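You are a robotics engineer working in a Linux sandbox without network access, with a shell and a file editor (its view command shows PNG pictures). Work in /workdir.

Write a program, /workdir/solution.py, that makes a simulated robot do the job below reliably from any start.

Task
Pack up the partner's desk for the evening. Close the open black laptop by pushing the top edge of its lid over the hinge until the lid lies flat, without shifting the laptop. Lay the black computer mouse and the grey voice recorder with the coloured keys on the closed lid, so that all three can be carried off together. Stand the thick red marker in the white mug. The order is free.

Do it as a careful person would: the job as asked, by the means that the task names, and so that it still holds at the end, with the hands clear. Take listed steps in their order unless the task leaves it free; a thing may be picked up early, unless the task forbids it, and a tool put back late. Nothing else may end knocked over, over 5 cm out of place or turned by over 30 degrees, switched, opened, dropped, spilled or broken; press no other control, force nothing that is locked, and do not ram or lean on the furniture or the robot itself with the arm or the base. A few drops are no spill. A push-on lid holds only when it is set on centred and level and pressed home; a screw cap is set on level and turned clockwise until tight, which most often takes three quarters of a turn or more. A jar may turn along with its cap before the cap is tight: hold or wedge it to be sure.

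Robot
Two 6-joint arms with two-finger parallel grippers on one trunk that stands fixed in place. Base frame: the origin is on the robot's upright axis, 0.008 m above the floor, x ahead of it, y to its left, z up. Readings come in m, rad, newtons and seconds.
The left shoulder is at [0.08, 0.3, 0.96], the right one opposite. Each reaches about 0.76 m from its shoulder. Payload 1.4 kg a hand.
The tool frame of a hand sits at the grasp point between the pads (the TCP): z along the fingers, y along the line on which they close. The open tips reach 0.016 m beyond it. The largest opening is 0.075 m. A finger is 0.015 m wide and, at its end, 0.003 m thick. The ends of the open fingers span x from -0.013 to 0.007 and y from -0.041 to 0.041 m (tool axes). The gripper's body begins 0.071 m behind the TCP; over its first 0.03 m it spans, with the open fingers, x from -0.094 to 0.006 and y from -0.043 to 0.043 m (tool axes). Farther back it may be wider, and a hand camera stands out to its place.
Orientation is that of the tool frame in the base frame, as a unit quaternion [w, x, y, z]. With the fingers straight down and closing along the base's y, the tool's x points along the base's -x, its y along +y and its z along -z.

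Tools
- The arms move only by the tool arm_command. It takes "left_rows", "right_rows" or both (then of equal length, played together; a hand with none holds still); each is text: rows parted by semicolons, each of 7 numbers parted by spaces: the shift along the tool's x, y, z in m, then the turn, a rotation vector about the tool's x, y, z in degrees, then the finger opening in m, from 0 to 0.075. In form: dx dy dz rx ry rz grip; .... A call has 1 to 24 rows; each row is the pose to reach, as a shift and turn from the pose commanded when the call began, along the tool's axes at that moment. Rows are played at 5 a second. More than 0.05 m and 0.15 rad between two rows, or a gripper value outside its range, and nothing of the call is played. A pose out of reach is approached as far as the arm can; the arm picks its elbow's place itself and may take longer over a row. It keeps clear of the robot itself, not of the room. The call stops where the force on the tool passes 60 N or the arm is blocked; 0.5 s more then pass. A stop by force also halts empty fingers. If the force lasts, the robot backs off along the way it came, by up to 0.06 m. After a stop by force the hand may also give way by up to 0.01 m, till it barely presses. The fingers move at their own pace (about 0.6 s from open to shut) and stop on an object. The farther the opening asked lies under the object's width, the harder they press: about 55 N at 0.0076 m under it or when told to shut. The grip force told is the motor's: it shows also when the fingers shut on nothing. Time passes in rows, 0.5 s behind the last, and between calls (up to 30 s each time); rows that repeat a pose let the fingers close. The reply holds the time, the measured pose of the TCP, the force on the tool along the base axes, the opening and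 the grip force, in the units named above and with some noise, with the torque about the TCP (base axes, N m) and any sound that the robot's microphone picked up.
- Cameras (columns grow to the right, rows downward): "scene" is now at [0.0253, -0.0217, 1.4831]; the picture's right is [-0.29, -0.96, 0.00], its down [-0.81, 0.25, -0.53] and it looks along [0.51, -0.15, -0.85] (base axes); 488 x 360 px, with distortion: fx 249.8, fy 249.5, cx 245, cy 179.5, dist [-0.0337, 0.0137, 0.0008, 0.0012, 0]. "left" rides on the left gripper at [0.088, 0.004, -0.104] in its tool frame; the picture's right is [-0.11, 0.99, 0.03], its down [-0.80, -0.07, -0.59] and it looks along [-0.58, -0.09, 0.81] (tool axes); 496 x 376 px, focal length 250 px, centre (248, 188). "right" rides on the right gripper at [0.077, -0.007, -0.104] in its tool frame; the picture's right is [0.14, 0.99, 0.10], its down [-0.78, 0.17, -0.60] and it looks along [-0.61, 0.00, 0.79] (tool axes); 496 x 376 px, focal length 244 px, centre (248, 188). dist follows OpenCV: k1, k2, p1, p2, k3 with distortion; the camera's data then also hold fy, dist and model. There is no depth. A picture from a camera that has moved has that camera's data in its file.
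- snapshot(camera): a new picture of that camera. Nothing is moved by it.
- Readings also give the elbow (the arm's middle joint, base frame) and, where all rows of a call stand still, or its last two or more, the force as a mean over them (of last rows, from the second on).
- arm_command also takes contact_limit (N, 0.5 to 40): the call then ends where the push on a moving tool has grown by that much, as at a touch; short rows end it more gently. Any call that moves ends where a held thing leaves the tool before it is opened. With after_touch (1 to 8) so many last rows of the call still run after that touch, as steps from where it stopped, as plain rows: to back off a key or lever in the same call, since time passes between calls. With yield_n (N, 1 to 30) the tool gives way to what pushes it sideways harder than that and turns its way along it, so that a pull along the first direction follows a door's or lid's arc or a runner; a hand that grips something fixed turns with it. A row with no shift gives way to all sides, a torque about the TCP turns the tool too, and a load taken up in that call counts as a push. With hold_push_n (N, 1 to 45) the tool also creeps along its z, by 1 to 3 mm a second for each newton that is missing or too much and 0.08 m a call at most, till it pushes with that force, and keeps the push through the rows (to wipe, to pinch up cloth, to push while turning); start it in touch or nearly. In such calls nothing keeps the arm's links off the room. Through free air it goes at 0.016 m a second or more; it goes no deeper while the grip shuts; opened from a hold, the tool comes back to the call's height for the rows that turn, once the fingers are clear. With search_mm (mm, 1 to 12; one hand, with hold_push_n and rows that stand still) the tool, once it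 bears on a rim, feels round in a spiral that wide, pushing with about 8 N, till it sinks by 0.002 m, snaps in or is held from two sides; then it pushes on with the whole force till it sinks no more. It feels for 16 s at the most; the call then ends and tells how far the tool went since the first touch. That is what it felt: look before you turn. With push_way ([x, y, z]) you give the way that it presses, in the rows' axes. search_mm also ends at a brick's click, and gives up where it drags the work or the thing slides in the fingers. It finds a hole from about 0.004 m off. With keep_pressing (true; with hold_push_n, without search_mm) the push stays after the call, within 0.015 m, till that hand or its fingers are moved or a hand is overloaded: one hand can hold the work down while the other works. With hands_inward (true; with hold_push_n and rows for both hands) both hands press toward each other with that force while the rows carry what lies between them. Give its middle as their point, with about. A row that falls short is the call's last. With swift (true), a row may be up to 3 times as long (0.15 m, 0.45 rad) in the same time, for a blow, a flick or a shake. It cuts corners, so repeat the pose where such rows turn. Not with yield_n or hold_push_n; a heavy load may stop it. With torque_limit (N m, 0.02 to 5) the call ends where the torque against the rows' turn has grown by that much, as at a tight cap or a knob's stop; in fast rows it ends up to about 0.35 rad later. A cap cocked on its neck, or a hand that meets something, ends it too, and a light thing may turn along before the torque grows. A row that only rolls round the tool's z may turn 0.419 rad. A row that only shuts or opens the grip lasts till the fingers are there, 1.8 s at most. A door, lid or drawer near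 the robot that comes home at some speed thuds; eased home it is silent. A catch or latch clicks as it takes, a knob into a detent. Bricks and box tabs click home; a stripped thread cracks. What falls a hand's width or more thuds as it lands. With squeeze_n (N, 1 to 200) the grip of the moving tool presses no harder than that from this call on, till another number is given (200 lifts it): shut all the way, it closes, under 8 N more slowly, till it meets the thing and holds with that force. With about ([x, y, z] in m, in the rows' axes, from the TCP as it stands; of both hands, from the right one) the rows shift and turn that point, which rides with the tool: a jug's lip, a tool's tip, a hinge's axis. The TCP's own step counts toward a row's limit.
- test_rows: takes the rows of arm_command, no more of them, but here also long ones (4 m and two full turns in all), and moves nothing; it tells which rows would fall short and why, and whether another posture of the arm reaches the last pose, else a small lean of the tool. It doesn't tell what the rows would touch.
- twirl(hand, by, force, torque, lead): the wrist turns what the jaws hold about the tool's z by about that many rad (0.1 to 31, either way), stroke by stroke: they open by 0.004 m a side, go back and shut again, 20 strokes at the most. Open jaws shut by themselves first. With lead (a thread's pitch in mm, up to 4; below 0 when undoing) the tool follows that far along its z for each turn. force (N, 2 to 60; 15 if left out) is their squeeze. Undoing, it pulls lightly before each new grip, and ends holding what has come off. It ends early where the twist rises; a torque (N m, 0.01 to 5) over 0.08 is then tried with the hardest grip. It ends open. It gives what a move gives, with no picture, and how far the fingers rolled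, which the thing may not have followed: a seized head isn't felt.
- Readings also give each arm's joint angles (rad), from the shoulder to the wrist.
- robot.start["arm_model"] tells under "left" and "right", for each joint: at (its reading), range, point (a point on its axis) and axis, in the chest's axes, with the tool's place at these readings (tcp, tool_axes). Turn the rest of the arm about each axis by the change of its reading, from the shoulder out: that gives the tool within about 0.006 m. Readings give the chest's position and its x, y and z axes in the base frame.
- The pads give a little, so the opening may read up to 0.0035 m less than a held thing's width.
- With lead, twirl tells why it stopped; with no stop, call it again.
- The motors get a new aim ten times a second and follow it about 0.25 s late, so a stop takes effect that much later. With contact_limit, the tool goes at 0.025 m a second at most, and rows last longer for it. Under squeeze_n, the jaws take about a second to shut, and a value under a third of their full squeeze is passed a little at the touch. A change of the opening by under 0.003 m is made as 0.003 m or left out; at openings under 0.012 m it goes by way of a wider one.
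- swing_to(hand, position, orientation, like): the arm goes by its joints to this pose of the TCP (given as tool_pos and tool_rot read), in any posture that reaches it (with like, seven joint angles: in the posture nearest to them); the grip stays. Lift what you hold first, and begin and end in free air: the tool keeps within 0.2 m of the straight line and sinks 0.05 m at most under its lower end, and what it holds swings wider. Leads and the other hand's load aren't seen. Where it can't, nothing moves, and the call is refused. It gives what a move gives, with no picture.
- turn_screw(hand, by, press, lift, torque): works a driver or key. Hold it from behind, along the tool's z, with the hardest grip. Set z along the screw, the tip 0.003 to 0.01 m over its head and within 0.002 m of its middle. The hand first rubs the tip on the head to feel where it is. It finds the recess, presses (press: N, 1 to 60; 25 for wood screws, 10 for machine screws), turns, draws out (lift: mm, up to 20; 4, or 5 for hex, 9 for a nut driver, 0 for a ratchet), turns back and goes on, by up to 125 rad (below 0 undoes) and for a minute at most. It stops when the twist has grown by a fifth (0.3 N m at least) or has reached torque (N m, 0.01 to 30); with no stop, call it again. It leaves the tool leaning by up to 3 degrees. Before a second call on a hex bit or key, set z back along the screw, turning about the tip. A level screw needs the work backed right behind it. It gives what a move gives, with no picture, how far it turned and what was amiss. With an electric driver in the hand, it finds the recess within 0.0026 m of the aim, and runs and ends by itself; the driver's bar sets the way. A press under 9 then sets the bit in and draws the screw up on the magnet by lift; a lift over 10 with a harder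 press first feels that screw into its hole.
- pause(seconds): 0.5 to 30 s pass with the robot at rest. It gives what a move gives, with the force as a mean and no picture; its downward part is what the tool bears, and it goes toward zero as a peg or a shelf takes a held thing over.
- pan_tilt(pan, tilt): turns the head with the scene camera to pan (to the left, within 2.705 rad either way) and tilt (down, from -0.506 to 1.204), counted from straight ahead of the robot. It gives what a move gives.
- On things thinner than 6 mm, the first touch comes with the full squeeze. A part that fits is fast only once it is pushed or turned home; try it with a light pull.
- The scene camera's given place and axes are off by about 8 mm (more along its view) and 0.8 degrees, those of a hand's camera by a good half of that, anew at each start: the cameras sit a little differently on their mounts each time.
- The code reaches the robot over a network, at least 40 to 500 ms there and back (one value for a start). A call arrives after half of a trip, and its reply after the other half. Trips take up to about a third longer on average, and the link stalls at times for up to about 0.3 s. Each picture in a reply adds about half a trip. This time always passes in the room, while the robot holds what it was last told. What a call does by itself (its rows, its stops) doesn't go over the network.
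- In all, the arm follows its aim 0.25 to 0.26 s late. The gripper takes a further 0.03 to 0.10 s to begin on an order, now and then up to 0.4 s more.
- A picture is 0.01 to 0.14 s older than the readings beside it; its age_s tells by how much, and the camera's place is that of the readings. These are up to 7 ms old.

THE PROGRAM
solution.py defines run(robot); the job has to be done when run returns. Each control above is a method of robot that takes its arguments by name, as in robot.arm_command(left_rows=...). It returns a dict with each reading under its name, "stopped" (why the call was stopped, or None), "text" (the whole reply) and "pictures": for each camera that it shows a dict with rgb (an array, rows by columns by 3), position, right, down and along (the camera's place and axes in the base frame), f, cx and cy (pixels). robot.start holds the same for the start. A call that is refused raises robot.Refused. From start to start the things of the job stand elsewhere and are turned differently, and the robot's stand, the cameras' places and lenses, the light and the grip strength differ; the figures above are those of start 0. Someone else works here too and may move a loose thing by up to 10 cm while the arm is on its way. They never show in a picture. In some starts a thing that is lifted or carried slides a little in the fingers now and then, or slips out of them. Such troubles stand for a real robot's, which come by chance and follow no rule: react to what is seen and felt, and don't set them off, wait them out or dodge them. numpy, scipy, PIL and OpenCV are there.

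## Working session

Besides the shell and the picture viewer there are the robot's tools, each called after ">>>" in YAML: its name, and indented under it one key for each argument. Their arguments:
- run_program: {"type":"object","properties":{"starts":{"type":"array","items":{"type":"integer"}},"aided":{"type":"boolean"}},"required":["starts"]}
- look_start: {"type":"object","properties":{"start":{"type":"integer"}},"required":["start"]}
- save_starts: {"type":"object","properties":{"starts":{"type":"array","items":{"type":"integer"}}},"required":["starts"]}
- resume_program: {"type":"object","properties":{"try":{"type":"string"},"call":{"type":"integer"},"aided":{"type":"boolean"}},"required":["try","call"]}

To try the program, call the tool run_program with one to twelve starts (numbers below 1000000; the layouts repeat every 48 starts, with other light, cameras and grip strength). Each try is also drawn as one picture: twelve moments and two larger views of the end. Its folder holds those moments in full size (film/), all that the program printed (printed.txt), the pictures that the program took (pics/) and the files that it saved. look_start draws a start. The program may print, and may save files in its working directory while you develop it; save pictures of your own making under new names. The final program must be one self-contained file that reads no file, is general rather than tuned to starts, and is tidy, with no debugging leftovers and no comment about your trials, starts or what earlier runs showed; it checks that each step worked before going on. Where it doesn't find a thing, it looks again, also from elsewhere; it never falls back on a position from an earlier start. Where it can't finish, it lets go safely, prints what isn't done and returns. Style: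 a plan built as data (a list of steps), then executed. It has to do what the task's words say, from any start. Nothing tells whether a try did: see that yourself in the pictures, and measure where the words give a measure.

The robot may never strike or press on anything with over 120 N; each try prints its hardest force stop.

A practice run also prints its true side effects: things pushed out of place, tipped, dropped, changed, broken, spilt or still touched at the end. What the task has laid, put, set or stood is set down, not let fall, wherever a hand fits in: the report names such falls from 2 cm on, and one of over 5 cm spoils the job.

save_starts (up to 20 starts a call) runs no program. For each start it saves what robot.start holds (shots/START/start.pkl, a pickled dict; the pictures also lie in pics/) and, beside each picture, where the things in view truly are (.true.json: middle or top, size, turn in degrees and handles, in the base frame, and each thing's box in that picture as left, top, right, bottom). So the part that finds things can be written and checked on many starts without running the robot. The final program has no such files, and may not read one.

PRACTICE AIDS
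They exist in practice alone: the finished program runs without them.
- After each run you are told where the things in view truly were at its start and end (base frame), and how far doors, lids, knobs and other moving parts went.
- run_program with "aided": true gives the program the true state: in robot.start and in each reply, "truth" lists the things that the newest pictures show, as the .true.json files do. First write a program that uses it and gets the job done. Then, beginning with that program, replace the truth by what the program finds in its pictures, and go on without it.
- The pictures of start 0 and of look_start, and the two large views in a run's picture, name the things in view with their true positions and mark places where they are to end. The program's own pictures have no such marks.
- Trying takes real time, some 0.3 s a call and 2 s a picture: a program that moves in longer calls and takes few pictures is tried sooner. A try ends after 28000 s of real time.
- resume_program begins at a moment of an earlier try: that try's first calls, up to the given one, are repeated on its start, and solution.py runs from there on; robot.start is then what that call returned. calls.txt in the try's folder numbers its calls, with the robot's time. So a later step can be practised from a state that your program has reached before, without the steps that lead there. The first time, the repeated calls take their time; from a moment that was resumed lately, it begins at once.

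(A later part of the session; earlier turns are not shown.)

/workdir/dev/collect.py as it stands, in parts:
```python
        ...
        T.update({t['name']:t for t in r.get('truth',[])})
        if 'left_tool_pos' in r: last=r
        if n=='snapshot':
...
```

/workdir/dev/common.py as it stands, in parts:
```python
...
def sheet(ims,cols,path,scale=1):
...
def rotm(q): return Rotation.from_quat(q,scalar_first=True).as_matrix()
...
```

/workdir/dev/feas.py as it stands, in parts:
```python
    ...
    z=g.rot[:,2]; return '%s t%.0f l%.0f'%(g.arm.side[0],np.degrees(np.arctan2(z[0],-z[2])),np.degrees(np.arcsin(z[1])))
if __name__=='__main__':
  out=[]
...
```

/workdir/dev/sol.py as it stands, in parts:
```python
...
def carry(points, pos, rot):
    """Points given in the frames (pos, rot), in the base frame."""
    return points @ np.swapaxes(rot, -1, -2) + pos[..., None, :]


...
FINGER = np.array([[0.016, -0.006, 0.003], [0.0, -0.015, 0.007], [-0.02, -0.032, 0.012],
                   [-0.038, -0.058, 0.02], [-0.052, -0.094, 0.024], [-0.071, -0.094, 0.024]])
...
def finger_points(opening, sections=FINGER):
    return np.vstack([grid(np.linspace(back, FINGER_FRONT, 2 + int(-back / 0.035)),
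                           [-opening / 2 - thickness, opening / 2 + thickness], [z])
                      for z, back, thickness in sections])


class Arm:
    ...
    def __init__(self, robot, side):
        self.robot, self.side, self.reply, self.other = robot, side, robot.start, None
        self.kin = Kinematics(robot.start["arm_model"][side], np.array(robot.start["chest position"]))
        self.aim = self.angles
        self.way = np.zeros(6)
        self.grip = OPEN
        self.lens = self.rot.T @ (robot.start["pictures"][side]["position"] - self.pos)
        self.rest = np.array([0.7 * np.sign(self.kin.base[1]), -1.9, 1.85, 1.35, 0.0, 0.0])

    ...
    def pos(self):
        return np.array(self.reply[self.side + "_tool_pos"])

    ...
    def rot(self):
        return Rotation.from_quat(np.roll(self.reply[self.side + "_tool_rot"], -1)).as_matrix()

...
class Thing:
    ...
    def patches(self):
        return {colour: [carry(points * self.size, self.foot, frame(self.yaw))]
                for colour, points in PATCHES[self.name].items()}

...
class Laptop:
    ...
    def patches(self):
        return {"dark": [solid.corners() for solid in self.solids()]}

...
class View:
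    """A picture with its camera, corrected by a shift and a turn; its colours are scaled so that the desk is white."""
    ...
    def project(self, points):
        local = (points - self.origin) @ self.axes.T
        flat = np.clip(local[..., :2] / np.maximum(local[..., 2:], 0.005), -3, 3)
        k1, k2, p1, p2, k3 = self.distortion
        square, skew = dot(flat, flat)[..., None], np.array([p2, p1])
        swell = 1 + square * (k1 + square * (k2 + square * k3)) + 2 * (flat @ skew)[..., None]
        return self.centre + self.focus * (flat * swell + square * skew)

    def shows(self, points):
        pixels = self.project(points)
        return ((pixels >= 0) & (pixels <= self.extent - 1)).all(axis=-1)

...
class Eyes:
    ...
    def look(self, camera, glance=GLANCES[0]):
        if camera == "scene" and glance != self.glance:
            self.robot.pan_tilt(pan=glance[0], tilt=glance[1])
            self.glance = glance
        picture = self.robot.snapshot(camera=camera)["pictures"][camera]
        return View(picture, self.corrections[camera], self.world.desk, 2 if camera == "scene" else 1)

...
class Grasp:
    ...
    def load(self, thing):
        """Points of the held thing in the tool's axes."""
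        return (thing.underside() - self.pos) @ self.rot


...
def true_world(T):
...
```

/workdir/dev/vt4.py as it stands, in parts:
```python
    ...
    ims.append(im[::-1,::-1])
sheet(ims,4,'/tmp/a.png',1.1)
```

>>> run_program:
  starts: [0,1,3,5]
  aided: true

```text
start 0: the program ran to its end; ended at 774 s after 515 calls; force stops 0; side effects: none; picture: runs/024_start0/film.png
truly, at the start (base frame, m): partner laptop lid middle [0.522, -0.343, 0.879], turned to 105.0 degrees (shut 0.0, open 105.0); computer mouse middle [0.7, 0.03, 0.761], turned 54.0 degrees; partner laptop middle [0.535, -0.191, 0.749], turned 175.0 degrees; voice recorder middle [0.553, 0.064, 0.753], turned -77.0 degrees; marker middle [0.496, 0.194, 0.751], turned 28.0 degrees; mug middle [0.648, 0.178, 0.79], turned 171.0 degrees; voice recorder play key middle [0.506, 0.053, 0.766], slid to -0.0 (shut 0.0, open 0.002); voice recorder stop key middle [0.527, 0.059, 0.766], slid to -0.0 (shut 0.0, open 0.002); voice recorder record key middle [0.549, 0.064, 0.766], slid to -0.0 (shut 0.0, open 0.002); partner laptop power key middle [0.379, -0.275, 0.755], slid to -0.0 (shut 0.0, open 0.002); partner laptop print key middle [0.383, -0.222, 0.755], slid to -0.0 (shut 0.0, open 0.002); mobile phone middle [0.54, -0.866, 0.747], turned -90.0 degrees
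truly, at the end (base frame, m): partner laptop lid middle [0.535, -0.19, 0.763], turned to -0.0 degrees (shut 0.0, open 105.0); computer mouse middle [0.701, 0.032, 0.761], turned 55.0 degrees; partner laptop middle [0.535, -0.191, 0.749], turned 175.0 degrees; voice recorder middle [0.436, -0.178, 0.776], turned -4.0 degrees; marker middle [0.675, 0.184, 0.813], turned 33.0 degrees; mug middle [0.652, 0.177, 0.79], turned 171.0 degrees; voice recorder play key middle [0.433, -0.226, 0.789], slid to -0.0 (shut 0.0, open 0.002); voice recorder stop key middle [0.435, -0.204, 0.789], slid to -0.0 (shut 0.0, open 0.002); voice recorder record key middle [0.436, -0.182, 0.789], slid to -0.0 (shut 0.0, open 0.002)
truly, parts that move: partner laptop lid turns from 0 (shut) to 105 (open) degrees: 105 at the start, -0 to 105 on the way, -0 at the end; voice recorder play key slides from 0 (shut) to 2 (open) mm: -0 at the start, -0 to -0 on the way, -0 at the end; voice recorder stop key slides from 0 (shut) to 2 (open) mm: -0 at the start, -0 to -0 on the way, -0 at the end; voice recorder record key slides from 0 (shut) to 2 (open) mm: -0 at the start, -0 to -0 on the way, -0 at the end; partner laptop power key slides from 0 (shut) to 2 (open) mm: -0 at the start, -0 to -0 on the way, -0 at the end; partner laptop print key slides from 0 (shut) to 2 (open) mm: -0 at the start, -0 to -0 on the way, -0 at the end
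Not done: lay the mouse on the lid

start 1: the program ran to its end; ended at 455 s after 344 calls; force stops 0; side effects: none; picture: runs/024_start1/film.png
truly, at the start (base frame, m): partner laptop lid middle [0.542, -0.172, 0.88], turned to 101.3 degrees (shut 0.0, open 105.0); computer mouse middle [0.561, 0.169, 0.758], turned -84.0 degrees; partner laptop middle [0.513, -0.029, 0.748], turned -169.0 degrees; voice recorder middle [0.39, 0.162, 0.751], turned -79.0 degrees; marker middle [0.385, 0.238, 0.749], turned 20.0 degrees; mug middle [0.498, 0.31, 0.788], turned -179.0 degrees; voice recorder record key middle [0.386, 0.162, 0.764], slid to -0.0 (shut 0.0, open 0.002); voice recorder stop key middle [0.364, 0.157, 0.764], slid to -0.0 (shut 0.0, open 0.002); partner laptop power key middle [0.386, -0.154, 0.755], slid to -0.0 (shut 0.0, open 0.002); voice recorder play key middle [0.343, 0.153, 0.764], slid to -0.0 (shut 0.0, open 0.002); partner laptop print key middle [0.375, -0.102, 0.755], slid to -0.0 (shut 0.0, open 0.002); court diary middle [0.788, 0.299, 0.78], turned -76.0 degrees; summons sheet middle [0.687, 0.561, 0.741], its own corners [[0.519, 0.631, 0.741], [0.564, 0.426, 0.741], [0.854, 0.49, 0.741], [0.809, 0.695, 0.74]], 100% lying open; paper stack middle [0.817, 0.3, 0.754], turned -76.0 degrees
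truly, at the end (base frame, m): partner laptop lid middle [0.513, -0.028, 0.762], turned to -0.0 degrees (shut 0.0, open 105.0); computer mouse middle [0.42, -0.058, 0.783], turned -175.0 degrees; partner laptop middle [0.513, -0.029, 0.748], turned -169.0 degrees; voice recorder middle [0.56, -0.025, 0.776], turned -35.0 degrees; marker middle [0.517, 0.304, 0.816], turned -24.0 degrees; mug middle [0.498, 0.31, 0.788], turned -179.0 degrees
truly, parts that move: partner laptop lid turns from 0 (shut) to 105 (open) degrees: 101.3 at the start, -0 to 101.3 on the way, -0 at the end; voice recorder record key slides from 0 (shut) to 2 (open) mm: -0 at the start, -0 to -0 on the way, -0 at the end; voice recorder stop key slides from 0 (shut) to 2 (open) mm: -0 at the start, -0 to -0 on the way, -0 at the end; partner laptop power key slides from 0 (shut) to 2 (open) mm: -0 at the start, -0 to -0 on the way, -0 at the end; voice recorder play key slides from 0 (shut) to 2 (open) mm: -0 at the start, -0 to -0 on the way, -0 at the end; partner laptop print key slides from 0 (shut) to 2 (open) mm: -0 at the start, -0 to -0 on the way, -0 at the end
Setback: the mouse is no longer where it was seen
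Setback: the mouse is no longer where it was seen
Setback: the mouse is no longer where it was seen
Setback: stopped in row 8 (left hand): the held thing left the tool; the commanded pose is now the measured one
Setback: the mouse is no longer where it was seen
The desk is packed up.

start 3: the program ran to its end; ended at 421 s after 296 calls; force stops 0; side effects: desk mug tipped; desk mug was pushed out of place; picture: runs/024_start3/film.png
truly, at the start (base frame, m): partner laptop lid middle [0.609, -0.326, 0.885], turned to 105.0 degrees (shut 0.0, open 105.0); computer mouse middle [0.611, -0.034, 0.768], turned -83.0 degrees; partner laptop middle [0.458, -0.305, 0.755], turned -98.0 degrees; voice recorder middle [0.435, 0.058, 0.758], turned 133.0 degrees; marker middle [0.436, 0.341, 0.756], turned -87.0 degrees; mug middle [0.625, 0.204, 0.795], turned 63.0 degrees; partner laptop print key middle [0.48, -0.459, 0.762], slid to -0.0 (shut 0.0, open 0.002); partner laptop power key middle [0.533, -0.466, 0.762], slid to -0.0 (shut 0.0, open 0.002); voice recorder play key middle [0.47, 0.091, 0.771], slid to -0.0 (shut 0.0, open 0.002); voice recorder stop key middle [0.454, 0.076, 0.771], slid to -0.0 (shut 0.0, open 0.002); voice recorder record key middle [0.438, 0.06, 0.771], slid to -0.0 (shut 0.0, open 0.002); summons sheet middle [0.792, 0.442, 0.748], its own corners [[0.634, 0.533, 0.748], [0.654, 0.324, 0.748], [0.95, 0.351, 0.748], [0.93, 0.56, 0.748]], 100% lying open
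truly, at the end (base frame, m): partner laptop lid middle [0.457, -0.305, 0.769], turned to -0.0 degrees (shut 0.0, open 105.0); computer mouse middle [0.473, -0.359, 0.792], turned 170.0 degrees; partner laptop middle [0.458, -0.305, 0.755], turned -98.0 degrees; voice recorder middle [0.456, -0.208, 0.783], turned 80.0 degrees; marker middle [0.454, 0.339, 0.759], turned -78.0 degrees; mug middle [0.475, 0.285, 0.778], turned 3.0 degrees; voice recorder record key middle [0.46, -0.208, 0.796], slid to -0.0 (shut 0.0, open 0.002); voice recorder stop key middle [0.482, -0.212, 0.796], slid to -0.0 (shut 0.0, open 0.002); voice recorder play key middle [0.503, -0.216, 0.796], slid to -0.0 (shut 0.0, open 0.002)
truly, parts that move: partner laptop lid turns from 0 (shut) to 105 (open) degrees: 105 at the start, -0 to 105 on the way, -0 at the end; partner laptop print key slides from 0 (shut) to 2 (open) mm: -0 at the start, -0 to -0 on the way, -0 at the end; partner laptop power key slides from 0 (shut) to 2 (open) mm: -0 at the start, -0 to -0 on the way, -0 at the end; voice recorder play key slides from 0 (shut) to 2 (open) mm: -0 at the start, -0 to -0 on the way, -0 at the end; voice recorder stop key slides from 0 (shut) to 2 (open) mm: -0 at the start, -0 to -0 on the way, -0 at the end; voice recorder record key slides from 0 (shut) to 2 (open) mm: -0 at the start, -0 to -0 on the way, -0 at the end
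Setback: the marker did not go into the mug
Setback: the marker is not to be seen
Setback: the marker is not to be seen
Setback: the marker is not to be seen
Setback: the marker is not to be seen
Setback: the marker is not to be seen
Setback: the marker is not to be seen
Setback: the marker is not to be seen
Setback: the marker is not to be seen
Setback: the marker is not to be seen
Not done: stand the marker in the mug

start 5: the program ran to its end; ended at 1081 s after 999 calls; force stops 0; side effects: none; picture: runs/024_start5/film.png
truly, at the start (base frame, m): partner laptop lid middle [0.597, -0.277, 0.893], turned to 102.3 degrees (shut 0.0, open 105.0); computer mouse middle [0.67, 0.046, 0.771], turned 107.0 degrees; partner laptop middle [0.457, -0.231, 0.761], turned -108.0 degrees; voice recorder middle [0.478, 0.068, 0.765], turned 14.0 degrees; marker middle [0.557, 0.281, 0.763], turned 158.0 degrees; mug middle [0.667, 0.185, 0.801], turned -84.0 degrees; partner laptop print key middle [0.452, -0.387, 0.768], slid to -0.0 (shut 0.0, open 0.002); partner laptop power key middle [0.503, -0.403, 0.768], slid to -0.0 (shut 0.0, open 0.002); voice recorder record key middle [0.479, 0.065, 0.778], slid to -0.0 (shut 0.0, open 0.002); voice recorder stop key middle [0.484, 0.043, 0.778], slid to -0.0 (shut 0.0, open 0.002); voice recorder play key middle [0.49, 0.022, 0.778], slid to -0.0 (shut 0.0, open 0.002)
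truly, at the end (base frame, m): partner laptop lid middle [0.51, -0.248, 0.878], turned to 58.1 degrees (shut 0.0, open 105.0); computer mouse middle [0.67, 0.046, 0.771], turned 107.0 degrees; partner laptop middle [0.456, -0.231, 0.761], turned -108.0 degrees; voice recorder middle [0.478, 0.068, 0.765], turned 14.0 degrees; marker middle [0.656, 0.217, 0.828], turned 153.0 degrees; mug middle [0.669, 0.184, 0.801], turned -84.0 degrees; partner laptop print key middle [0.452, -0.387, 0.768], slid to -0.0 (shut 0.0, open 0.002); partner laptop power key middle [0.503, -0.403, 0.768], slid to -0.0 (shut 0.0, open 0.002)
truly, parts that move: partner laptop lid turns from 0 (shut) to 105 (open) degrees: 102.3 at the start, 58.1 to 102.3 on the way, 58.1 at the end; partner laptop print key slides from 0 (shut) to 2 (open) mm: -0 at the start, -0 to -0 on the way, -0 at the end; partner laptop power key slides from 0 (shut) to 2 (open) mm: -0 at the start, -0 to -0 on the way, -0 at the end; voice recorder record key slides from 0 (shut) to 2 (open) mm: -0 at the start, -0 to -0 on the way, -0 at the end; voice recorder stop key slides from 0 (shut) to 2 (open) mm: -0 at the start, -0 to -0 on the way, -0 at the end; voice recorder play key slides from 0 (shut) to 2 (open) mm: -0 at the start, -0 to -0 on the way, -0 at the end
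Not done: shut the laptop; lay the voice recorder on the lid; lay the mouse on the lid
```

```bash
cd /workdir/dev; cat > dbg.sh <<'E'
#!/bin/bash
# dbg.sh RUN [all]
if [ -n "$2" ]; then F='^$'; else F='^  #    '; fi
grep -v "$F" /workdir/runs/$1/debug.txt | sed 's/^  # *//;s/  */ /g;s/np.float64//g;s/\.0\([],]\)/\1/g;s/\[ /[/g;s/array//g' | cut -c1-170
E
./dbg.sh 024_start0 | head -42; ./dbg.sh 024_start0 a | grep -A32 -m1 'drag cost'
```

```text
STEP find the laptop
survey L(-12,-8,8|-0 a101.9/105.0) rec(-9,-6,8|4) mug(-13,-11,8|-1) mar(-1,-5,8|0) mou(-10,-9,8|4)
STEP feel the desk's height
touch cost left 2.4185 [0.456 0.332] pitch 90 0.0525
tip left left [-2.9 -2.6 0. ]
desk 0.7419 [0.742, 0.837]
tip scene left [-2.6 -6.7 -0. ]
survey L(-5,-5,0|-0 a103.7/105.0) rec(-1,-2,0|-2) mug(-2,-3,0|9) mar(4,0,0|0) mou(1,-4,0|3)
STEP shut the laptop
plan right 0.3592 [33.12 39.72 0.55]
miss -0.0001
survey L(-4,-4,0|0 a38.8/38.4) rec(0,-2,0|-3) mug(-2,-3,0|9) mar(7,2,0|0) mou(1,-4,0|4)
STEP shut the laptop
plan right 0.198 None
miss -0.0026
survey L(-4,-4,0|0 a0.0/-0.0) rec(-1,-2,0|-2) mug(-2,-3,0|9) mar(6,1,0|0) mou(0,-4,0|5)
STEP lay the voice recorder on the lid
transfer cost 0.5289 pick 0.5288 best pick 0.1904
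grasp right tilt 38 lean 0 [0.4311 -0.1871 0.7659]
inspect recorder 0.31 [-2.3 -9.1 -12.3] 2.3 rec(-3,-11,-12|1)
inspect recorder 0.18 [9.1 1. -13.1] -1.3 rec(6,-10,-13|-1)
grip 0.0555 [4.4 3.7 -9.2]
set down -0.005 0.0555
survey L(-4,-4,0|0 a0.0/-0.0) rec(-1,-2,1|-6) mug(-2,-3,0|9) mar(4,1,0|0) mou(1,-4,0|3)
STEP lay the mouse on the lid
drag cost -0.4392 2.1223 pitch 33 shift [-155. 41.]
grasp right tilt -36 lean -49 [0.5463 0.0674 0.7419]
inspect mouse 0.45 [-14.2 -27.7 1.8] -6.5 mou(-13,-32,2|-3)
drag cost -0.4392 2.0779 pitch 33 shift [-139. 80.]
grasp right tilt -31 lean -51 [0.5481 0.0783 0.7419]
inspect mouse 0.47 [0.4 -5. -0.8] -1.9 mou(-13,-37,-1|-5)
inspect mouse 0.45 [5.8 2.1 -2. ] -2.7 mou(-7,-35,-2|-8)
survey L(-5,-4,0|0 a0.0/-0.0) rec(-1,-1,1|-5) mug(-2,-3,0|9) mar(7,2,0|0) mou(1,-4,0|4)
STEP lay the mouse on the lid
drag cost -0.4392 2.1244 pitch 33 shift [-155. 41.]
grasp right tilt -36 lean -49 [0.5464 0.0673 0.7419]
inspect mouse 0.45 [-12.5 -26.9 -0.1] -6.1 mou(-12,-31,0|-3)
drag cost -0.4392 2.0985 pitch 33 shift [-139. 80.]
grasp right tilt -31 lean -51 [0.5499 0.0789 0.7419]
inspect mouse 0.48 [-0.2 -5.1 -1.9] -2.0 mou(-12,-36,-2|-5)
inspect mouse 0.44 [4.3 4. -1.3] -1.6 mou(-7,-32,-1|-6)
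survey L(-4,-5,0|0 a0.0/-0.0) rec(-2,-1,1|-5) mug(-2,-3,0|9) mar(3,0,0|0) mou(1,-4,0|3)
drag cost -0.4392 2.1223 pitch 33 shift [-155. 41.]
grasp right tilt -36 lean -49 [0.5463 0.0674 0.7419]
snap 159 right
inspect mouse 0.45 [-14.2 -27.7 1.8] -6.5 mou(-13,-32,2|-3)
drag cost -0.4392 2.0779 pitch 33 shift [-139. 80.]
grasp right tilt -31 lean -51 [0.5481 0.0783 0.7419]
snap 163 right
inspect mouse 0.47 [0.4 -5. -0.8] -1.9 mou(-13,-37,-1|-5)
snap 166 right
inspect mouse 0.45 [5.8 2.1 -2. ] -2.7 mou(-7,-35,-2|-8)
sink [-1.1 -1. 7.5] 0
sink [-0.2 0.4 2.8] 0
sink [-0.2 0.4 -2.2] 0
sink [-0.4 0.4 -7.7] 0
sink [-0.9 0.1 -12.8] 0
sink [-1.1 0.1 -17.3] 0
sink [-0. -0. -22.7] 0
sink [0.9 1. -26.4] 0
sink [1. -0.1 -31.5] 0
sink [0.3 -0. -35.8] 0
snap 184 scene
cand laptop known 0.4971122 0.0175
cand recorder 0.27 [0.43 -0.18]
cand mug [0.99 0.55]
red in mug 0.0
cand marker 0.62 [0.5 0.2]
cand mouse 0.57 [0.7 0.03]
survey L(-5,-4,0|0 a0.0/-0.0) rec(-1,-1,1|-5) mug(-2,-3,0|9) mar(7,2,0|0) mou(1,-4,0|4)
STEP lay the mouse on the lid
drag cost -0.4392 2.1244 pitch 33 shift [-155. 41.]
grasp right tilt -36 lean -49 [0.5464 0.0673 0.7419]
snap 190 right
inspect mouse 0.45 [-12.5 -26.9 -0.1] -6.1 mou(-12,-31,0|-3)
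```

```bash
cd /workdir/dev; ./dbg.sh 024_start1 | grep -v ^survey; ./dbg.sh 024_start3 a | sed -n '/STEP stand/,/did not go/p' | awk '/^sink/{n++; if(n%2)next}1'
```

```text
STEP find the laptop
STEP feel the desk's height
touch cost left 2.6133 [0.48 0.572] pitch 90 0.053
tip left left [-2.9 1.3 -0. ]
desk 0.7415 [0.74, 0.835]
tip scene left [1.3 -20.9 0. ]
touch cost right 1.4519 [0.456 -0.34 ] pitch 90 0.0574
tip right right [3.2 -1.9 0. ]
desk 0.7407 [0.74, 0.835]
tip scene right [-3.2 8.1 -0. ]
STEP shut the laptop
plan right 0.335 [33.12 39.6 0.55]
miss -0.0
STEP shut the laptop
plan right 0.1979 None
miss 0.0028
STEP lay the voice recorder on the lid
transfer cost 0.6825 pick 0.6753 best pick 0.206
grasp right tilt 30 lean 0 [0.5654 -0.0209 0.7651]
inspect recorder 0.34 [18.3 -14.1 -10.8] 0.2 rec(20,-16,-10|-2)
inspect recorder 0.41 [0.3 7.5 -12.2] 0.9 rec(20,-8,-11|-1)
grip 0.0557 [1.1 -5.4 -7.9]
set down -0.0055 0.0557
STEP lay the mouse on the lid
transfer cost 0.4597 pick 0.4596 best pick 0.4596
grasp left tilt 15 lean 0 [0.4182 -0.0505 0.7651]
inspect mouse 0.46 [-7.9 -1.9 -0.1] -0.5 mou(-8,-3,1|-1)
inspect mouse 0.26 [41.2 -10. -0.8] -12.5 mou(-18,-7,0|-13)
transfer cost 3.9451 pick 3.9451 best pick 3.9451
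grasp left tilt 30 lean 0 [0.4182 -0.0505 0.7651]
inspect mouse 0.26 [4.7 -3.6 1.7] -13.9 mou(-13,-11,3|-27)
inspect mouse 0.2 [0.3 3.3 1.1] -12.0 mou(-13,-7,2|-39)
Setback: the mouse is no longer where it was seen
STEP lay the mouse on the lid
transfer cost 3.6731 pick 3.673 best pick 3.673
grasp left tilt 30 lean 0 [0.4178 -0.0506 0.7651]
inspect mouse 0.29 [-8.8 0.5 2.1] 1.8 mou(-9,0,3|2)
inspect mouse 0.25 [9.8 -1.1 -11.5] -11.9 mou(1,-2,-10|-10)
inspect mouse 0.22 [-7.8 -5.4 -1.2] -17.0 mou(-7,-7,0|-27)
Setback: the mouse is no longer where it was seen
STEP lay the mouse on the lid
transfer cost 3.6278 pick 3.6274 best pick 3.6274
grasp left tilt 30 lean 0 [0.4184 -0.0504 0.7651]
inspect mouse 0.3 [-7.6 -0.5 2.2] 2.9 mou(-7,-1,3|3)
inspect mouse 0.24 [-2.1 4.4 8. ] 1.7 mou(-9,3,9|5)
Setback: the mouse is no longer where it was seen
STEP lay the mouse on the lid
transfer cost 3.6851 pick 3.685 best pick 3.685
grasp left tilt 30 lean 0 [0.418 -0.0508 0.7651]
inspect mouse 0.3 [-8.4 -0.1 2.8] 1.1 mou(-7,-1,4|2)
inspect mouse 0.29 [-1. 4. 9.2] 4.7 mou(-8,3,10|6)
grip 0.0622 [4.3 -0.4 -6.5]
call 231 ['stopped in row 8 (left hand): the held thing left the tool; the commanded pose is now the measured one']
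Setback: stopped in row 8 (left hand): the held thing left the tool; the commanded pose is now the measured one
STEP lay the mouse on the lid
transfer cost 2.675 pick 2.6483 best pick 2.6483
grasp left tilt 38 lean 0 [0.4178 -0.0506 0.7651]
inspect mouse 0.25 [-11.8 1.7 4.9] 3.2 mou(-5,3,12|6)
inspect mouse 0.22 [2.9 3.4 1.5] -0.3 mou(-2,7,9|6)
Setback: the mouse is no longer where it was seen
STEP stand the marker in the mug
marker cost 0.8506 pick 0.3385
grasp left tilt -30 lean 0 None
inspect marker 0.63 [-3.5 -0.3 -0.3] -1.1 mar(3,-1,1|-0)
inspect marker 0.56 [1.1 0.7 -2. ] 0.2 mar(4,0,-1|-0)
grip 0.0148 [-0.5 3.4 -9.4]
mug mug(-3,-5,1|9) tip [4. 2. 0.]
in mug -0.0122 0.0146
STEP lay the mouse on the lid
transfer cost 3.526 pick 3.4892 best pick 3.4892
grasp left tilt 38 lean 0 [0.4183 -0.0506 0.7651]
inspect mouse 0.27 [-11.8 6.1 1.3] 7.4 mou(-3,4,8|4)
inspect mouse 0.26 [2.9 1.8 -1.4] 4.8 mou(0,6,6|8)
grip 0.0608 [4. 0.2 -7.1]
set down -0.0027 0.0608
The desk is packed up.
STEP stand the marker in the mug
marker cost 0.5747 pick 0.0
grasp left tilt 0 lean 0 None
snap 192 left
inspect marker 0.57 [1.2 -1.1 4.6] -1.4 mar(0,-4,5|-1)
snap 195 left
inspect marker 0.58 [-1.1 -0.6 5. ] -0.1 mar(-1,-5,5|-1)
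sink [7.2 0.7 9.7] 0
sink [2.4 -0.2 1.2] 0
sink [1.5 0.2 -3.3] 5
grip 0.0147 [1.7 -0.3 -3.8]
snap 211 scene
cand mug [0.5 0.46]
snap 214 scene
cand mug [0.44 0.39]
snap 217 scene
cand mug [0.29 0.2 ]
snap 220 scene
cand mug [0.85 0.56]
snap 226 scene
cand mug [0.52 0.46]
Setback: the marker did not go into the mug
STEP stand the marker in the mug
Setback: the marker is not to be seen
snap 244 scene
cand laptop known 0.5354252 0.0218
cand recorder 0.1 [0.45 -0.21]
cand mug [0.63 0.56]
red in mug 0.000296225
cand marker 0.17 [0.44 0.38]
cand mouse 0.31 [0.46 -0.35]
snap 246 scene
cand laptop known 0.5105601 13.9256
cand recorder 0.1 [0.45 -0.21]
cand mug [0.59 0.56]
red in mug 0.0015828906
cand marker 0.17 [0.44 0.38]
snap 248 scene
cand laptop known 0.5299088 0.0582
cand recorder 0.09 [0.45 -0.21]
cand mug [0.51 0.5 ]
red in mug 2.7061955e-05
cand marker 0.17 [0.45 0.38]
cand mouse 0.28 [0.46 -0.35]
survey L(-2,-4,30|0 a0.0/-0.0) rec(-2,0,-1|-7) mug(170,-173,30|-73) mar(-19,-3,3|-10) mou(-15,6,6|-4) unseen {'marker'}
STEP stand the marker in the mug
Setback: the marker is not to be seen
snap 250 scene
cand laptop known 0.5335299 0.0316
cand recorder 0.1 [0.45 -0.21]
cand mug [0.6 0.54]
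red in mug 0.00024131041
cand marker 0.17 [0.44 0.38]
cand mouse 0.21 [0.45 -0.35]
snap 252 scene
cand laptop known 0.5039249 12.8282
cand recorder 0.12 [0.45 -0.21]
cand mug [0.6 0.59]
red in mug 0.0013279616
cand marker 0.18 [0.44 0.38]
snap 254 scene
cand laptop known 0.52756786 0.0168
cand recorder 0.06 [0.45 -0.21]
cand mug [0.5 0.47]
red in mug 0.0
cand marker 0.17 [0.44 0.39]
cand mouse 0.25 [0.46 -0.35]
survey L(-2,-4,30|0 a0.0/-0.0) rec(-3,-2,-1|-4) mug(167,-194,30|17) mar(-19,-3,3|-10) mou(-22,9,6|-32) unseen {'marker'}
STEP stand the marker in the mug
Setback: the marker is not to be seen
snap 256 scene
cand laptop known 0.5420796 0.0023
cand recorder 0.09 [0.45 -0.21]
cand mug [0.58 0.54]
red in mug 0.00015234448
cand marker 0.17 [0.44 0.38]
cand mouse 0.25 [0.46 -0.35]
snap 258 scene
cand laptop known 0.5081965 15.9623
cand recorder 0.11 [0.45 -0.21]
cand mug [0.6 0.55]
red in mug 0.0009072007
cand marker 0.18 [0.44 0.38]
snap 260 scene
cand laptop known 0.53271514 0.0459
cand recorder 0.08 [0.45 -0.21]
cand mug [0.5 0.48]
red in mug 0.0
cand marker 0.17 [0.44 0.39]
cand mouse 0.23 [0.46 -0.35]
survey L(-2,-4,30|0 a0.0/-0.0) rec(-2,-4,-1|10) mug(168,-173,30|37) mar(-19,-3,3|-10) mou(-15,6,6|-1) unseen {'marker'}
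STEP stand the marker in the mug
Setback: the marker is not to be seen
snap 262 scene
cand laptop known 0.5398874 0.0467
cand recorder 0.07 [0.45 -0.21]
cand mug [0.59 0.56]
red in mug 0.0
cand marker 0.17 [0.45 0.38]
cand mouse 0.18 [0.45 -0.34]
snap 264 scene
cand laptop known 0.5083448 13.4353
cand recorder 0.12 [0.45 -0.21]
cand mug [0.6 0.57]
red in mug 0.0006528166
cand marker 0.18 [0.44 0.38]
snap 266 scene
cand laptop known 0.53349376 0.0754
cand recorder 0.07 [0.45 -0.21]
cand mug [0.53 0.5 ]
red in mug 1.3380365e-05
cand marker 0.17 [0.44 0.39]
cand mouse 0.26 [0.45 -0.34]
survey L(-2,-4,30|0 a0.0/-0.0) rec(-3,-3,-1|-0) mug(170,-173,30|37) mar(-19,-3,3|-10) mou(-19,14,6|-20) unseen {'marker'}
STEP stand the marker in the mug
Setback: the marker is not to be seen
snap 268 scene
cand laptop known 0.5345358 0.0419
cand recorder 0.13 [0.45 -0.21]
cand mug [0.58 0.53]
red in mug 0.000117884825
cand marker 0.17 [0.44 0.38]
cand mouse 0.21 [0.46 -0.35]
snap 270 scene
cand laptop known 0.5047775 13.4182
cand recorder 0.11 [0.45 -0.21]
cand mug [0.56 0.55]
red in mug 0.00033983693
cand marker 0.18 [0.44 0.38]
snap 272 scene
cand laptop known 0.5293843 0.0161
cand recorder 0.09 [0.45 -0.21]
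cand mug [0.44 0.43]
red in mug 0.0
cand marker 0.17 [0.44 0.39]
cand mouse 0.28 [0.46 -0.35]
survey L(-2,-4,30|0 a0.0/-0.0) rec(-3,-3,-1|-4) mug(168,-193,30|17) mar(-19,-3,3|-10) mou(-18,8,6|-38) unseen {'marker'}
STEP stand the marker in the mug
Setback: the marker is not to be seen
snap 274 scene
cand laptop known 0.5358854 0.0528
cand recorder 0.09 [0.45 -0.21]
cand mug [0.56 0.55]
red in mug 0.0
cand marker 0.17 [0.45 0.38]
cand mouse 0.19 [0.46 -0.34]
snap 276 scene
cand laptop known 0.50210065 14.558
cand recorder 0.12 [0.45 -0.21]
cand mug [0.6 0.52]
red in mug 0.002111185
cand marker 0.18 [0.44 0.38]
snap 278 scene
cand laptop known 0.53130996 0.0287
cand recorder 0.07 [0.45 -0.21]
cand mug [0.49 0.48]
red in mug 0.00029601625
cand marker 0.17 [0.44 0.39]
cand mouse 0.28 [0.46 -0.35]
survey L(-2,-4,30|0 a0.1/-0.0) rec(-2,-1,-1|-6) mug(172,-172,30|47) mar(-19,-3,3|-10) mou(-17,7,6|-19) unseen {'marker'}
STEP stand the marker in the mug
Setback: the marker is not to be seen
snap 280 scene
cand laptop known 0.54100794 0.0336
cand recorder 0.1 [0.45 -0.21]
cand mug [0.54 0.53]
red in mug 0.00047191232
cand marker 0.17 [0.44 0.38]
cand mouse 0.2 [0.46 -0.35]
snap 282 scene
cand laptop known 0.50546426 13.5947
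cand recorder 0.12 [0.45 -0.21]
cand mug [0.68 0.59]
red in mug 1.3526733e-05
cand marker 0.17 [0.44 0.38]
snap 284 scene
cand laptop known 0.52787733 0.003
cand recorder 0.07 [0.45 -0.21]
cand mug [0.54 0.4 ]
red in mug 0.0
cand marker 0.17 [0.44 0.39]
cand mouse 0.17 [0.45 -0.35]
survey L(-2,-4,30|0 a0.0/-0.0) rec(-2,-1,-1|-5) mug(184,-122,30|47) mar(-19,-3,3|-10) mou(-17,10,6|-36) unseen {'marker'}
STEP stand the marker in the mug
Setback: the marker is not to be seen
snap 286 scene
cand laptop known 0.537692 0.0218
cand recorder 0.1 [0.45 -0.21]
cand mug [0.57 0.55]
red in mug 0.0006638059
cand marker 0.17 [0.45 0.38]
cand mouse 0.18 [0.46 -0.34]
snap 288 scene
cand laptop known 0.50601065 13.7487
cand recorder 0.12 [0.45 -0.21]
cand mug [0.61 0.54]
red in mug 0.00025540043
cand marker 0.17 [0.44 0.38]
snap 290 scene
cand laptop known 0.5289895 0.0436
cand recorder 0.08 [0.45 -0.21]
cand mug [0.53 0.44]
red in mug 0.0
cand marker 0.18 [0.44 0.39]
cand mouse 0.27 [0.46 -0.35]
survey L(-2,-4,30|0 a0.0/-0.0) rec(-2,-6,-1|9) mug(184,-122,30|47) mar(-19,-3,3|-10) mou(-17,9,6|-0) unseen {'marker'}
STEP stand the marker in the mug
Setback: the marker is not to be seen
snap 292 scene
cand laptop known 0.5401649 0.014
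cand recorder 0.1 [0.45 -0.21]
cand mug [0.6 0.49]
red in mug 0.002988078
cand marker 0.17 [0.44 0.38]
cand mouse 0.33 [0.46 -0.34]
snap 294 scene
cand laptop known 0.5070122 12.9581
cand recorder 0.1 [0.45 -0.21]
cand mug [0.59 0.53]
red in mug 8.078338e-05
cand marker 0.18 [0.44 0.38]
snap 296 scene
cand laptop known 0.5312041 0.029
cand recorder 0.07 [0.45 -0.21]
cand mug [0.56 0.43]
red in mug 0.0
cand marker 0.17 [0.44 0.38]
cand mouse 0.27 [0.46 -0.35]
survey L(-2,-4,30|0 a0.0/-0.0) rec(-3,-5,-1|8) mug(187,-99,30|-73) mar(-19,-3,3|-10) mou(-14,18,6|-65) unseen {'marker'}
Not done: stand the marker in the mug
```

```bash
cd /workdir/dev; cat > ov.py <<'E'
# ov.py RUN:idx,idx ... : overlays truth (green), fingers (red) on snapshots
from common import *
import sys,sol
from sol import *
def snaps(run):
    log=pickle.load(open('/workdir/runs/%s/log.pkl'%run,'rb')); T={}; last=log[0][2]
    for i,(n,kw,r) in enumerate(log):
        T.update({t['name']:t for t in r.get('truth',[])})
        if 'left_tool_pos' in r: last=r
        if n=='snapshot': yield i,kw['camera'],r['pictures'][kw['camera']],dict(T),last
def draw(im,v,parts,col):
    for p in parts: cv2.polylines(im,[cv2.convexHull(np.int32(v.project(p)*16))],True,col,1,cv2.LINE_AA,4)
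if __name__=='__main__':
  ims=[]
  for a in sys.argv[1:]:
    run,idx=a.split(':')
    for i,c,pic,T,last in snaps(run):
        if idx=='?': print(i,c,end='; '); continue
        if str(i) not in idx.split(','): continue
        im=pic['rgb'].copy(); v=View(pic,np.zeros(6),0.75,1)
        if T and c!='scene':
            for n,t in true_world(T).things.items():
                if n!='mug' and v.shows(t.foot):
                    for parts in t.patches().values(): draw(im,v,parts,(0,255,0))
        for side in ('left','right'):
            if c in(side,'scene'):
                for p in v.project(carry(finger_points(last[side+'_width'],FINGER[:1]),np.array(last[side+'_tool_pos']),rotm(last[side+'_tool_rot']))): cv2.circle(im,tuple(int(x) for x in np.rint(p)),2*(c!='scene'),(255,0,0),-1)
        cv2.putText(im,'%s %d'%(run[4:],i),(5,350),0,0.6,(255,255,0),2); ims.append(im)
  if ims: sheet(ims,min(len(ims),4 if len(ims)>6 else 3),'/tmp/a.png',0.8 if len(ims)>6 else 1)
E
python3 ov.py 024_start0:? | cut -c1-300; echo;  python3 ov.py 024_start1:? | cut -c1-400
```

```text
6 scene; 9 left; 18 scene; 21 scene; 78 scene; 119 scene; 124 right; 127 right; 153 scene; 159 right; 163 right; 166 right; 184 scene; 190 right; 194 right; 197 right; 218 scene; 223 right; 228 right; 231 right; 250 scene; 256 right; 260 right; 263 right; 283 scene; 289 right; 293 right; 296 right; 

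6 scene; 10 left; 19 scene; 25 right; 34 scene; 37 scene; 83 scene; 121 scene; 126 right; 131 right; 157 scene; 159 scene; 161 scene; 165 left; 167 left; 171 left; 174 left; 177 scene; 179 scene; 181 scene; 185 left; 187 left; 191 left; 194 scene; 196 scene; 198 scene; 203 left; 206 left; 209 scene; 211 scene; 213 scene; 217 left; 219 left; 235 scene; 237 scene; 239 scene; 245 left; 248 left; 251 
```

```bash
cd /workdir/dev; python3 ov.py 024_start0:9,18,124,127,159,166 024_start1:131,157,165,167,174 024_start3:211
```

```text
(no output)
```

View /tmp/a.png

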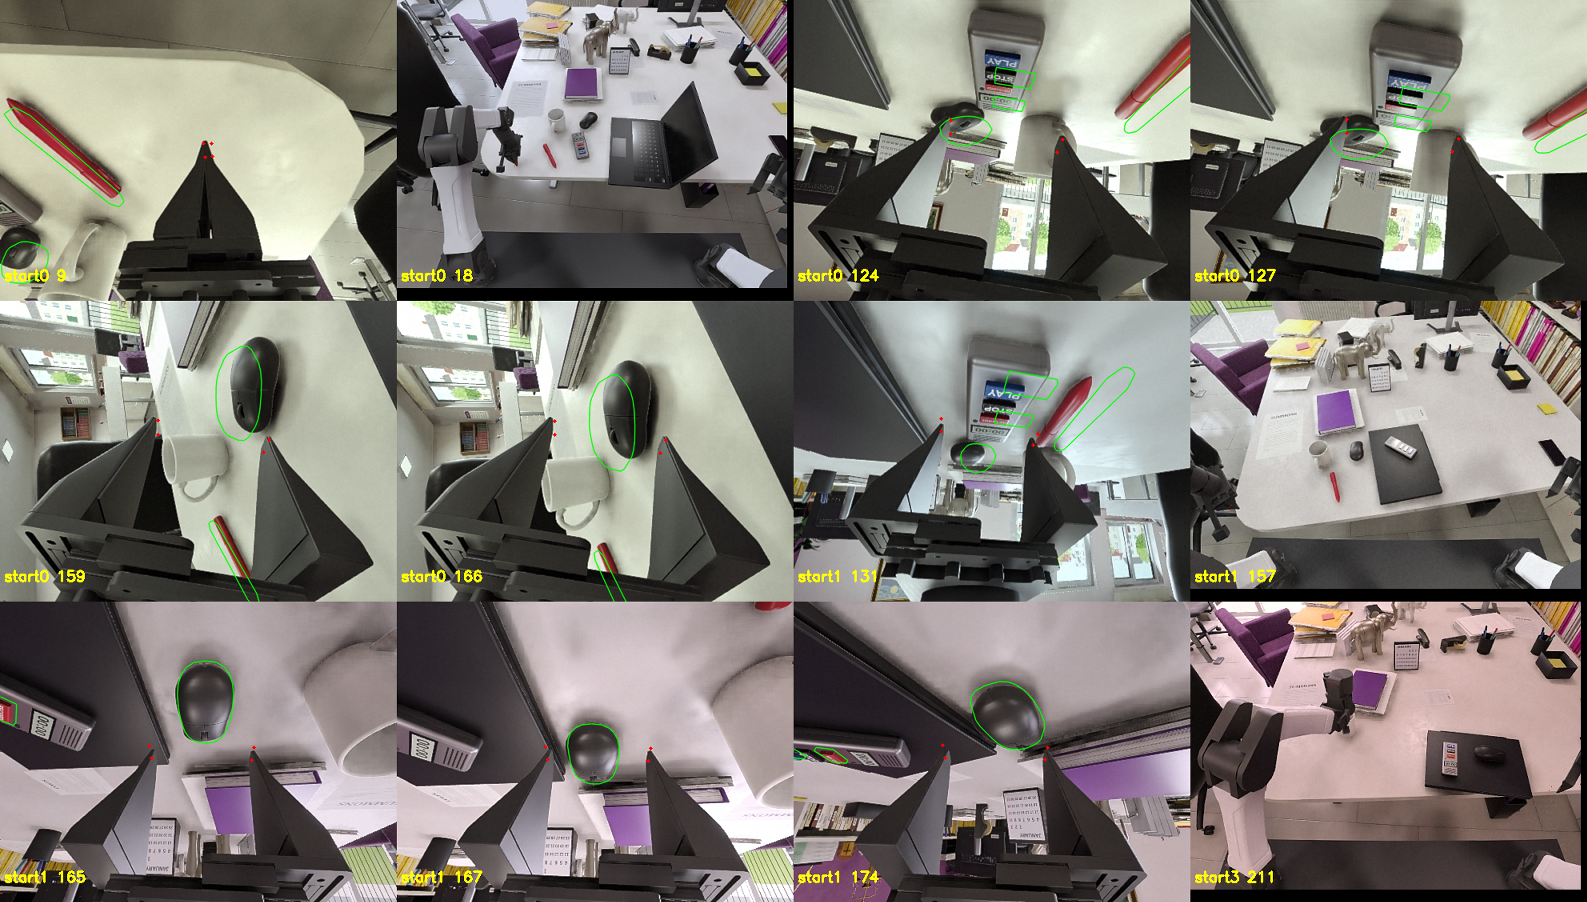

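```bash
cd /workdir/dev; cat > t2.py <<'E'
from ov import *
ims=[]
for run,idx in (('024_start1',(6,157,159)),('024_start3',(6,244)),('024_start0',(6,153)),('024_start5',(6,))):
    for i,c,pic,T,last in snaps(run):
        if i in idx:
            v=View(pic,np.zeros(6),0.75,1); u=v.project(true_world(T).things['recorder'].foot).astype(int)
            ims.append(pic['rgb'][u[1]-32:u[1]+32,u[0]-32:u[0]+32])
sheet(ims,4,'/tmp/a.png',5)
for run in ('024_start0','024_start1','024_start3','024_start5','006_start2','006_start4','006_start6'):
    log=pickle.load(open('/workdir/runs/%s/log.pkl'%run,'rb')); T={}; last=None
    for i,(n,kw,r) in enumerate(log):
        for t in r.get('truth',[]):
            o=T.get(t['name'])
            if o and t['name'] in('computer mouse','voice recorder','marker','mug') and 'left_width' in r and min(r['left_grasp_force'] if r['left_width']>0.005 else 0,99)<5 and (r['right_grasp_force'] if r['right_width']>0.005 else 0)<5:
                d=np.array(t['centre'])-o['centre']
                if np.linalg.norm(d)>0.03: print(run,i,t['name'],d,t['yaw']-o['yaw'])
            T[t['name']]=t
E
python3 t2.py;  ./dbg.sh 024_start5 | grep -v '^miss\|STEP' | cut -c1-60 | head -24 | tail -16; ./dbg.sh 024_start5 a | grep '^lid\|^plan\|^held' | tail -32
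```

```text
024_start1 166 computer mouse [ 0.051 -0.006  0.   ] 0.0
024_start3 37 computer mouse [-0.085  0.032  0.   ] -20.0
006_start2 117 computer mouse [-0.029  0.008  0.   ] 359.0
006_start2 117 marker [-0.033  0.001  0.   ] -1.0
tip scene right [-5.1 -2.6 0. ]
survey L(1,-2,0|0 a100.1/102.3) rec(-1,1,0|-5) mug(-3,0,0|64
plan right 0.8034 [33.12 36.11 0.55]
survey L(1,-2,0|0 a98.5/100.7) rec(0,2,0|-2) mug(-3,0,0|64) 
plan right 0.764 [20.58 38.54 0.55]
survey L(2,-3,0|0 a97.4/99.6) rec(1,2,0|-7) mug(-3,0,0|64) m
plan right 1.2351 [33.12 45.45 0.55]
survey L(2,-2,0|0 a96.8/98.7) rec(0,2,0|-6) mug(-3,0,0|64) m
plan right 1.2085 [33.12 44.81 0.55]
survey L(2,-2,0|0 a95.8/97.8) rec(-1,1,0|-5) mug(-3,0,0|64) 
plan right 1.1885 [33.12 43.81 0.55]
survey L(2,-3,0|1 a94.9/97.0) rec(0,2,0|-2) mug(-3,0,0|64) m
plan right 1.159 [33.12 42.91 0.55]
survey L(2,-3,0|1 a93.9/96.1) rec(0,2,0|-2) mug(-3,0,0|64) m
marker cost 6.0262 pick 2.5765
grasp left tilt -30 lean 12 None
lid 86 [-0. 2.] [-8. 0. -19.] 1 89.7
lid 86 [-1. 2.] [-8. 0. -19.] 2 89.6
held [1. 0. -11.] [10.8 -2.7 -30.7]
lid 85 [-0. 2.] [-7. 0. -20.] 3 89.5
lid 85 [0. 2.] [-7. -0. -18.] 0 89.4
held [-1. 2. -13.] [8.8 -2. -30.2]
lid 84 [2. 3.] [-7. 0. -20.] 0 88.5
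lid 84 [1. 3.] [-7. 0. -19.] 1 88.3
held [1. 0. -11.] [11. -2.8 -30.4]
lid 83 [4. 3.] [-6. 0. -20.] 2 87.8
lid 82 [4. 3.] [-6. 0. -20.] 0 86.6
lid 81 [4. 3.] [-6. -0. -20.] 0 85.2
lid 80 [3. 4.] [-6. 0. -20.] 0 84.0
lid 78 [3. 3.] [-6. 0. -20.] 0 81.8
lid 77 [1. 4.] [-5. -0. -20.] 0 79.8
held [-1. 1. -12.] [9.2 -2.1 -30.2]
lid 74 [0. 4.] [-6. 0. -19.] 0 76.2
lid 70 [-2. 5.] [-6. -0. -19.] 0 72.3
held [-2. 2. -12.] [7.5 -1.7 -29.7]
lid 65 [-6. 5.] [-7. 0. -19.] 0 67.0
lid 56 [-12. 6.] [-5. 1. -18.] 0 59.8
lid 55 [-12. 4.] [-6. -1. -19.] 0 58.7
lid 54 [-11. 4.] [-6. -0. -21.] 0 58.6
lid 54 [-11. 5.] [-6. -0. -23.] 1 58.5
lid 54 [-12. 5.] [-6. -0. -23.] 2 58.5
lid 54 [-11. 5.] [-6. -0. -22.] 3 58.4
held [-0. 1. -12.] [9.3 -2.4 -30.3]
lid 54 [-12. 5.] [-6. -0. -23.] 4 58.3
lid 54 [-12. 5.] [-6. -0. -22.] 5 58.3
lid 54 [-12. 5.] [-6. -0. -22.] 6 58.3
held [1. 0. -11.] [11.4 -3.1 -30. ]
lid 54 [-12. 5.] [-7. -0. -23.] 7 58.2
```

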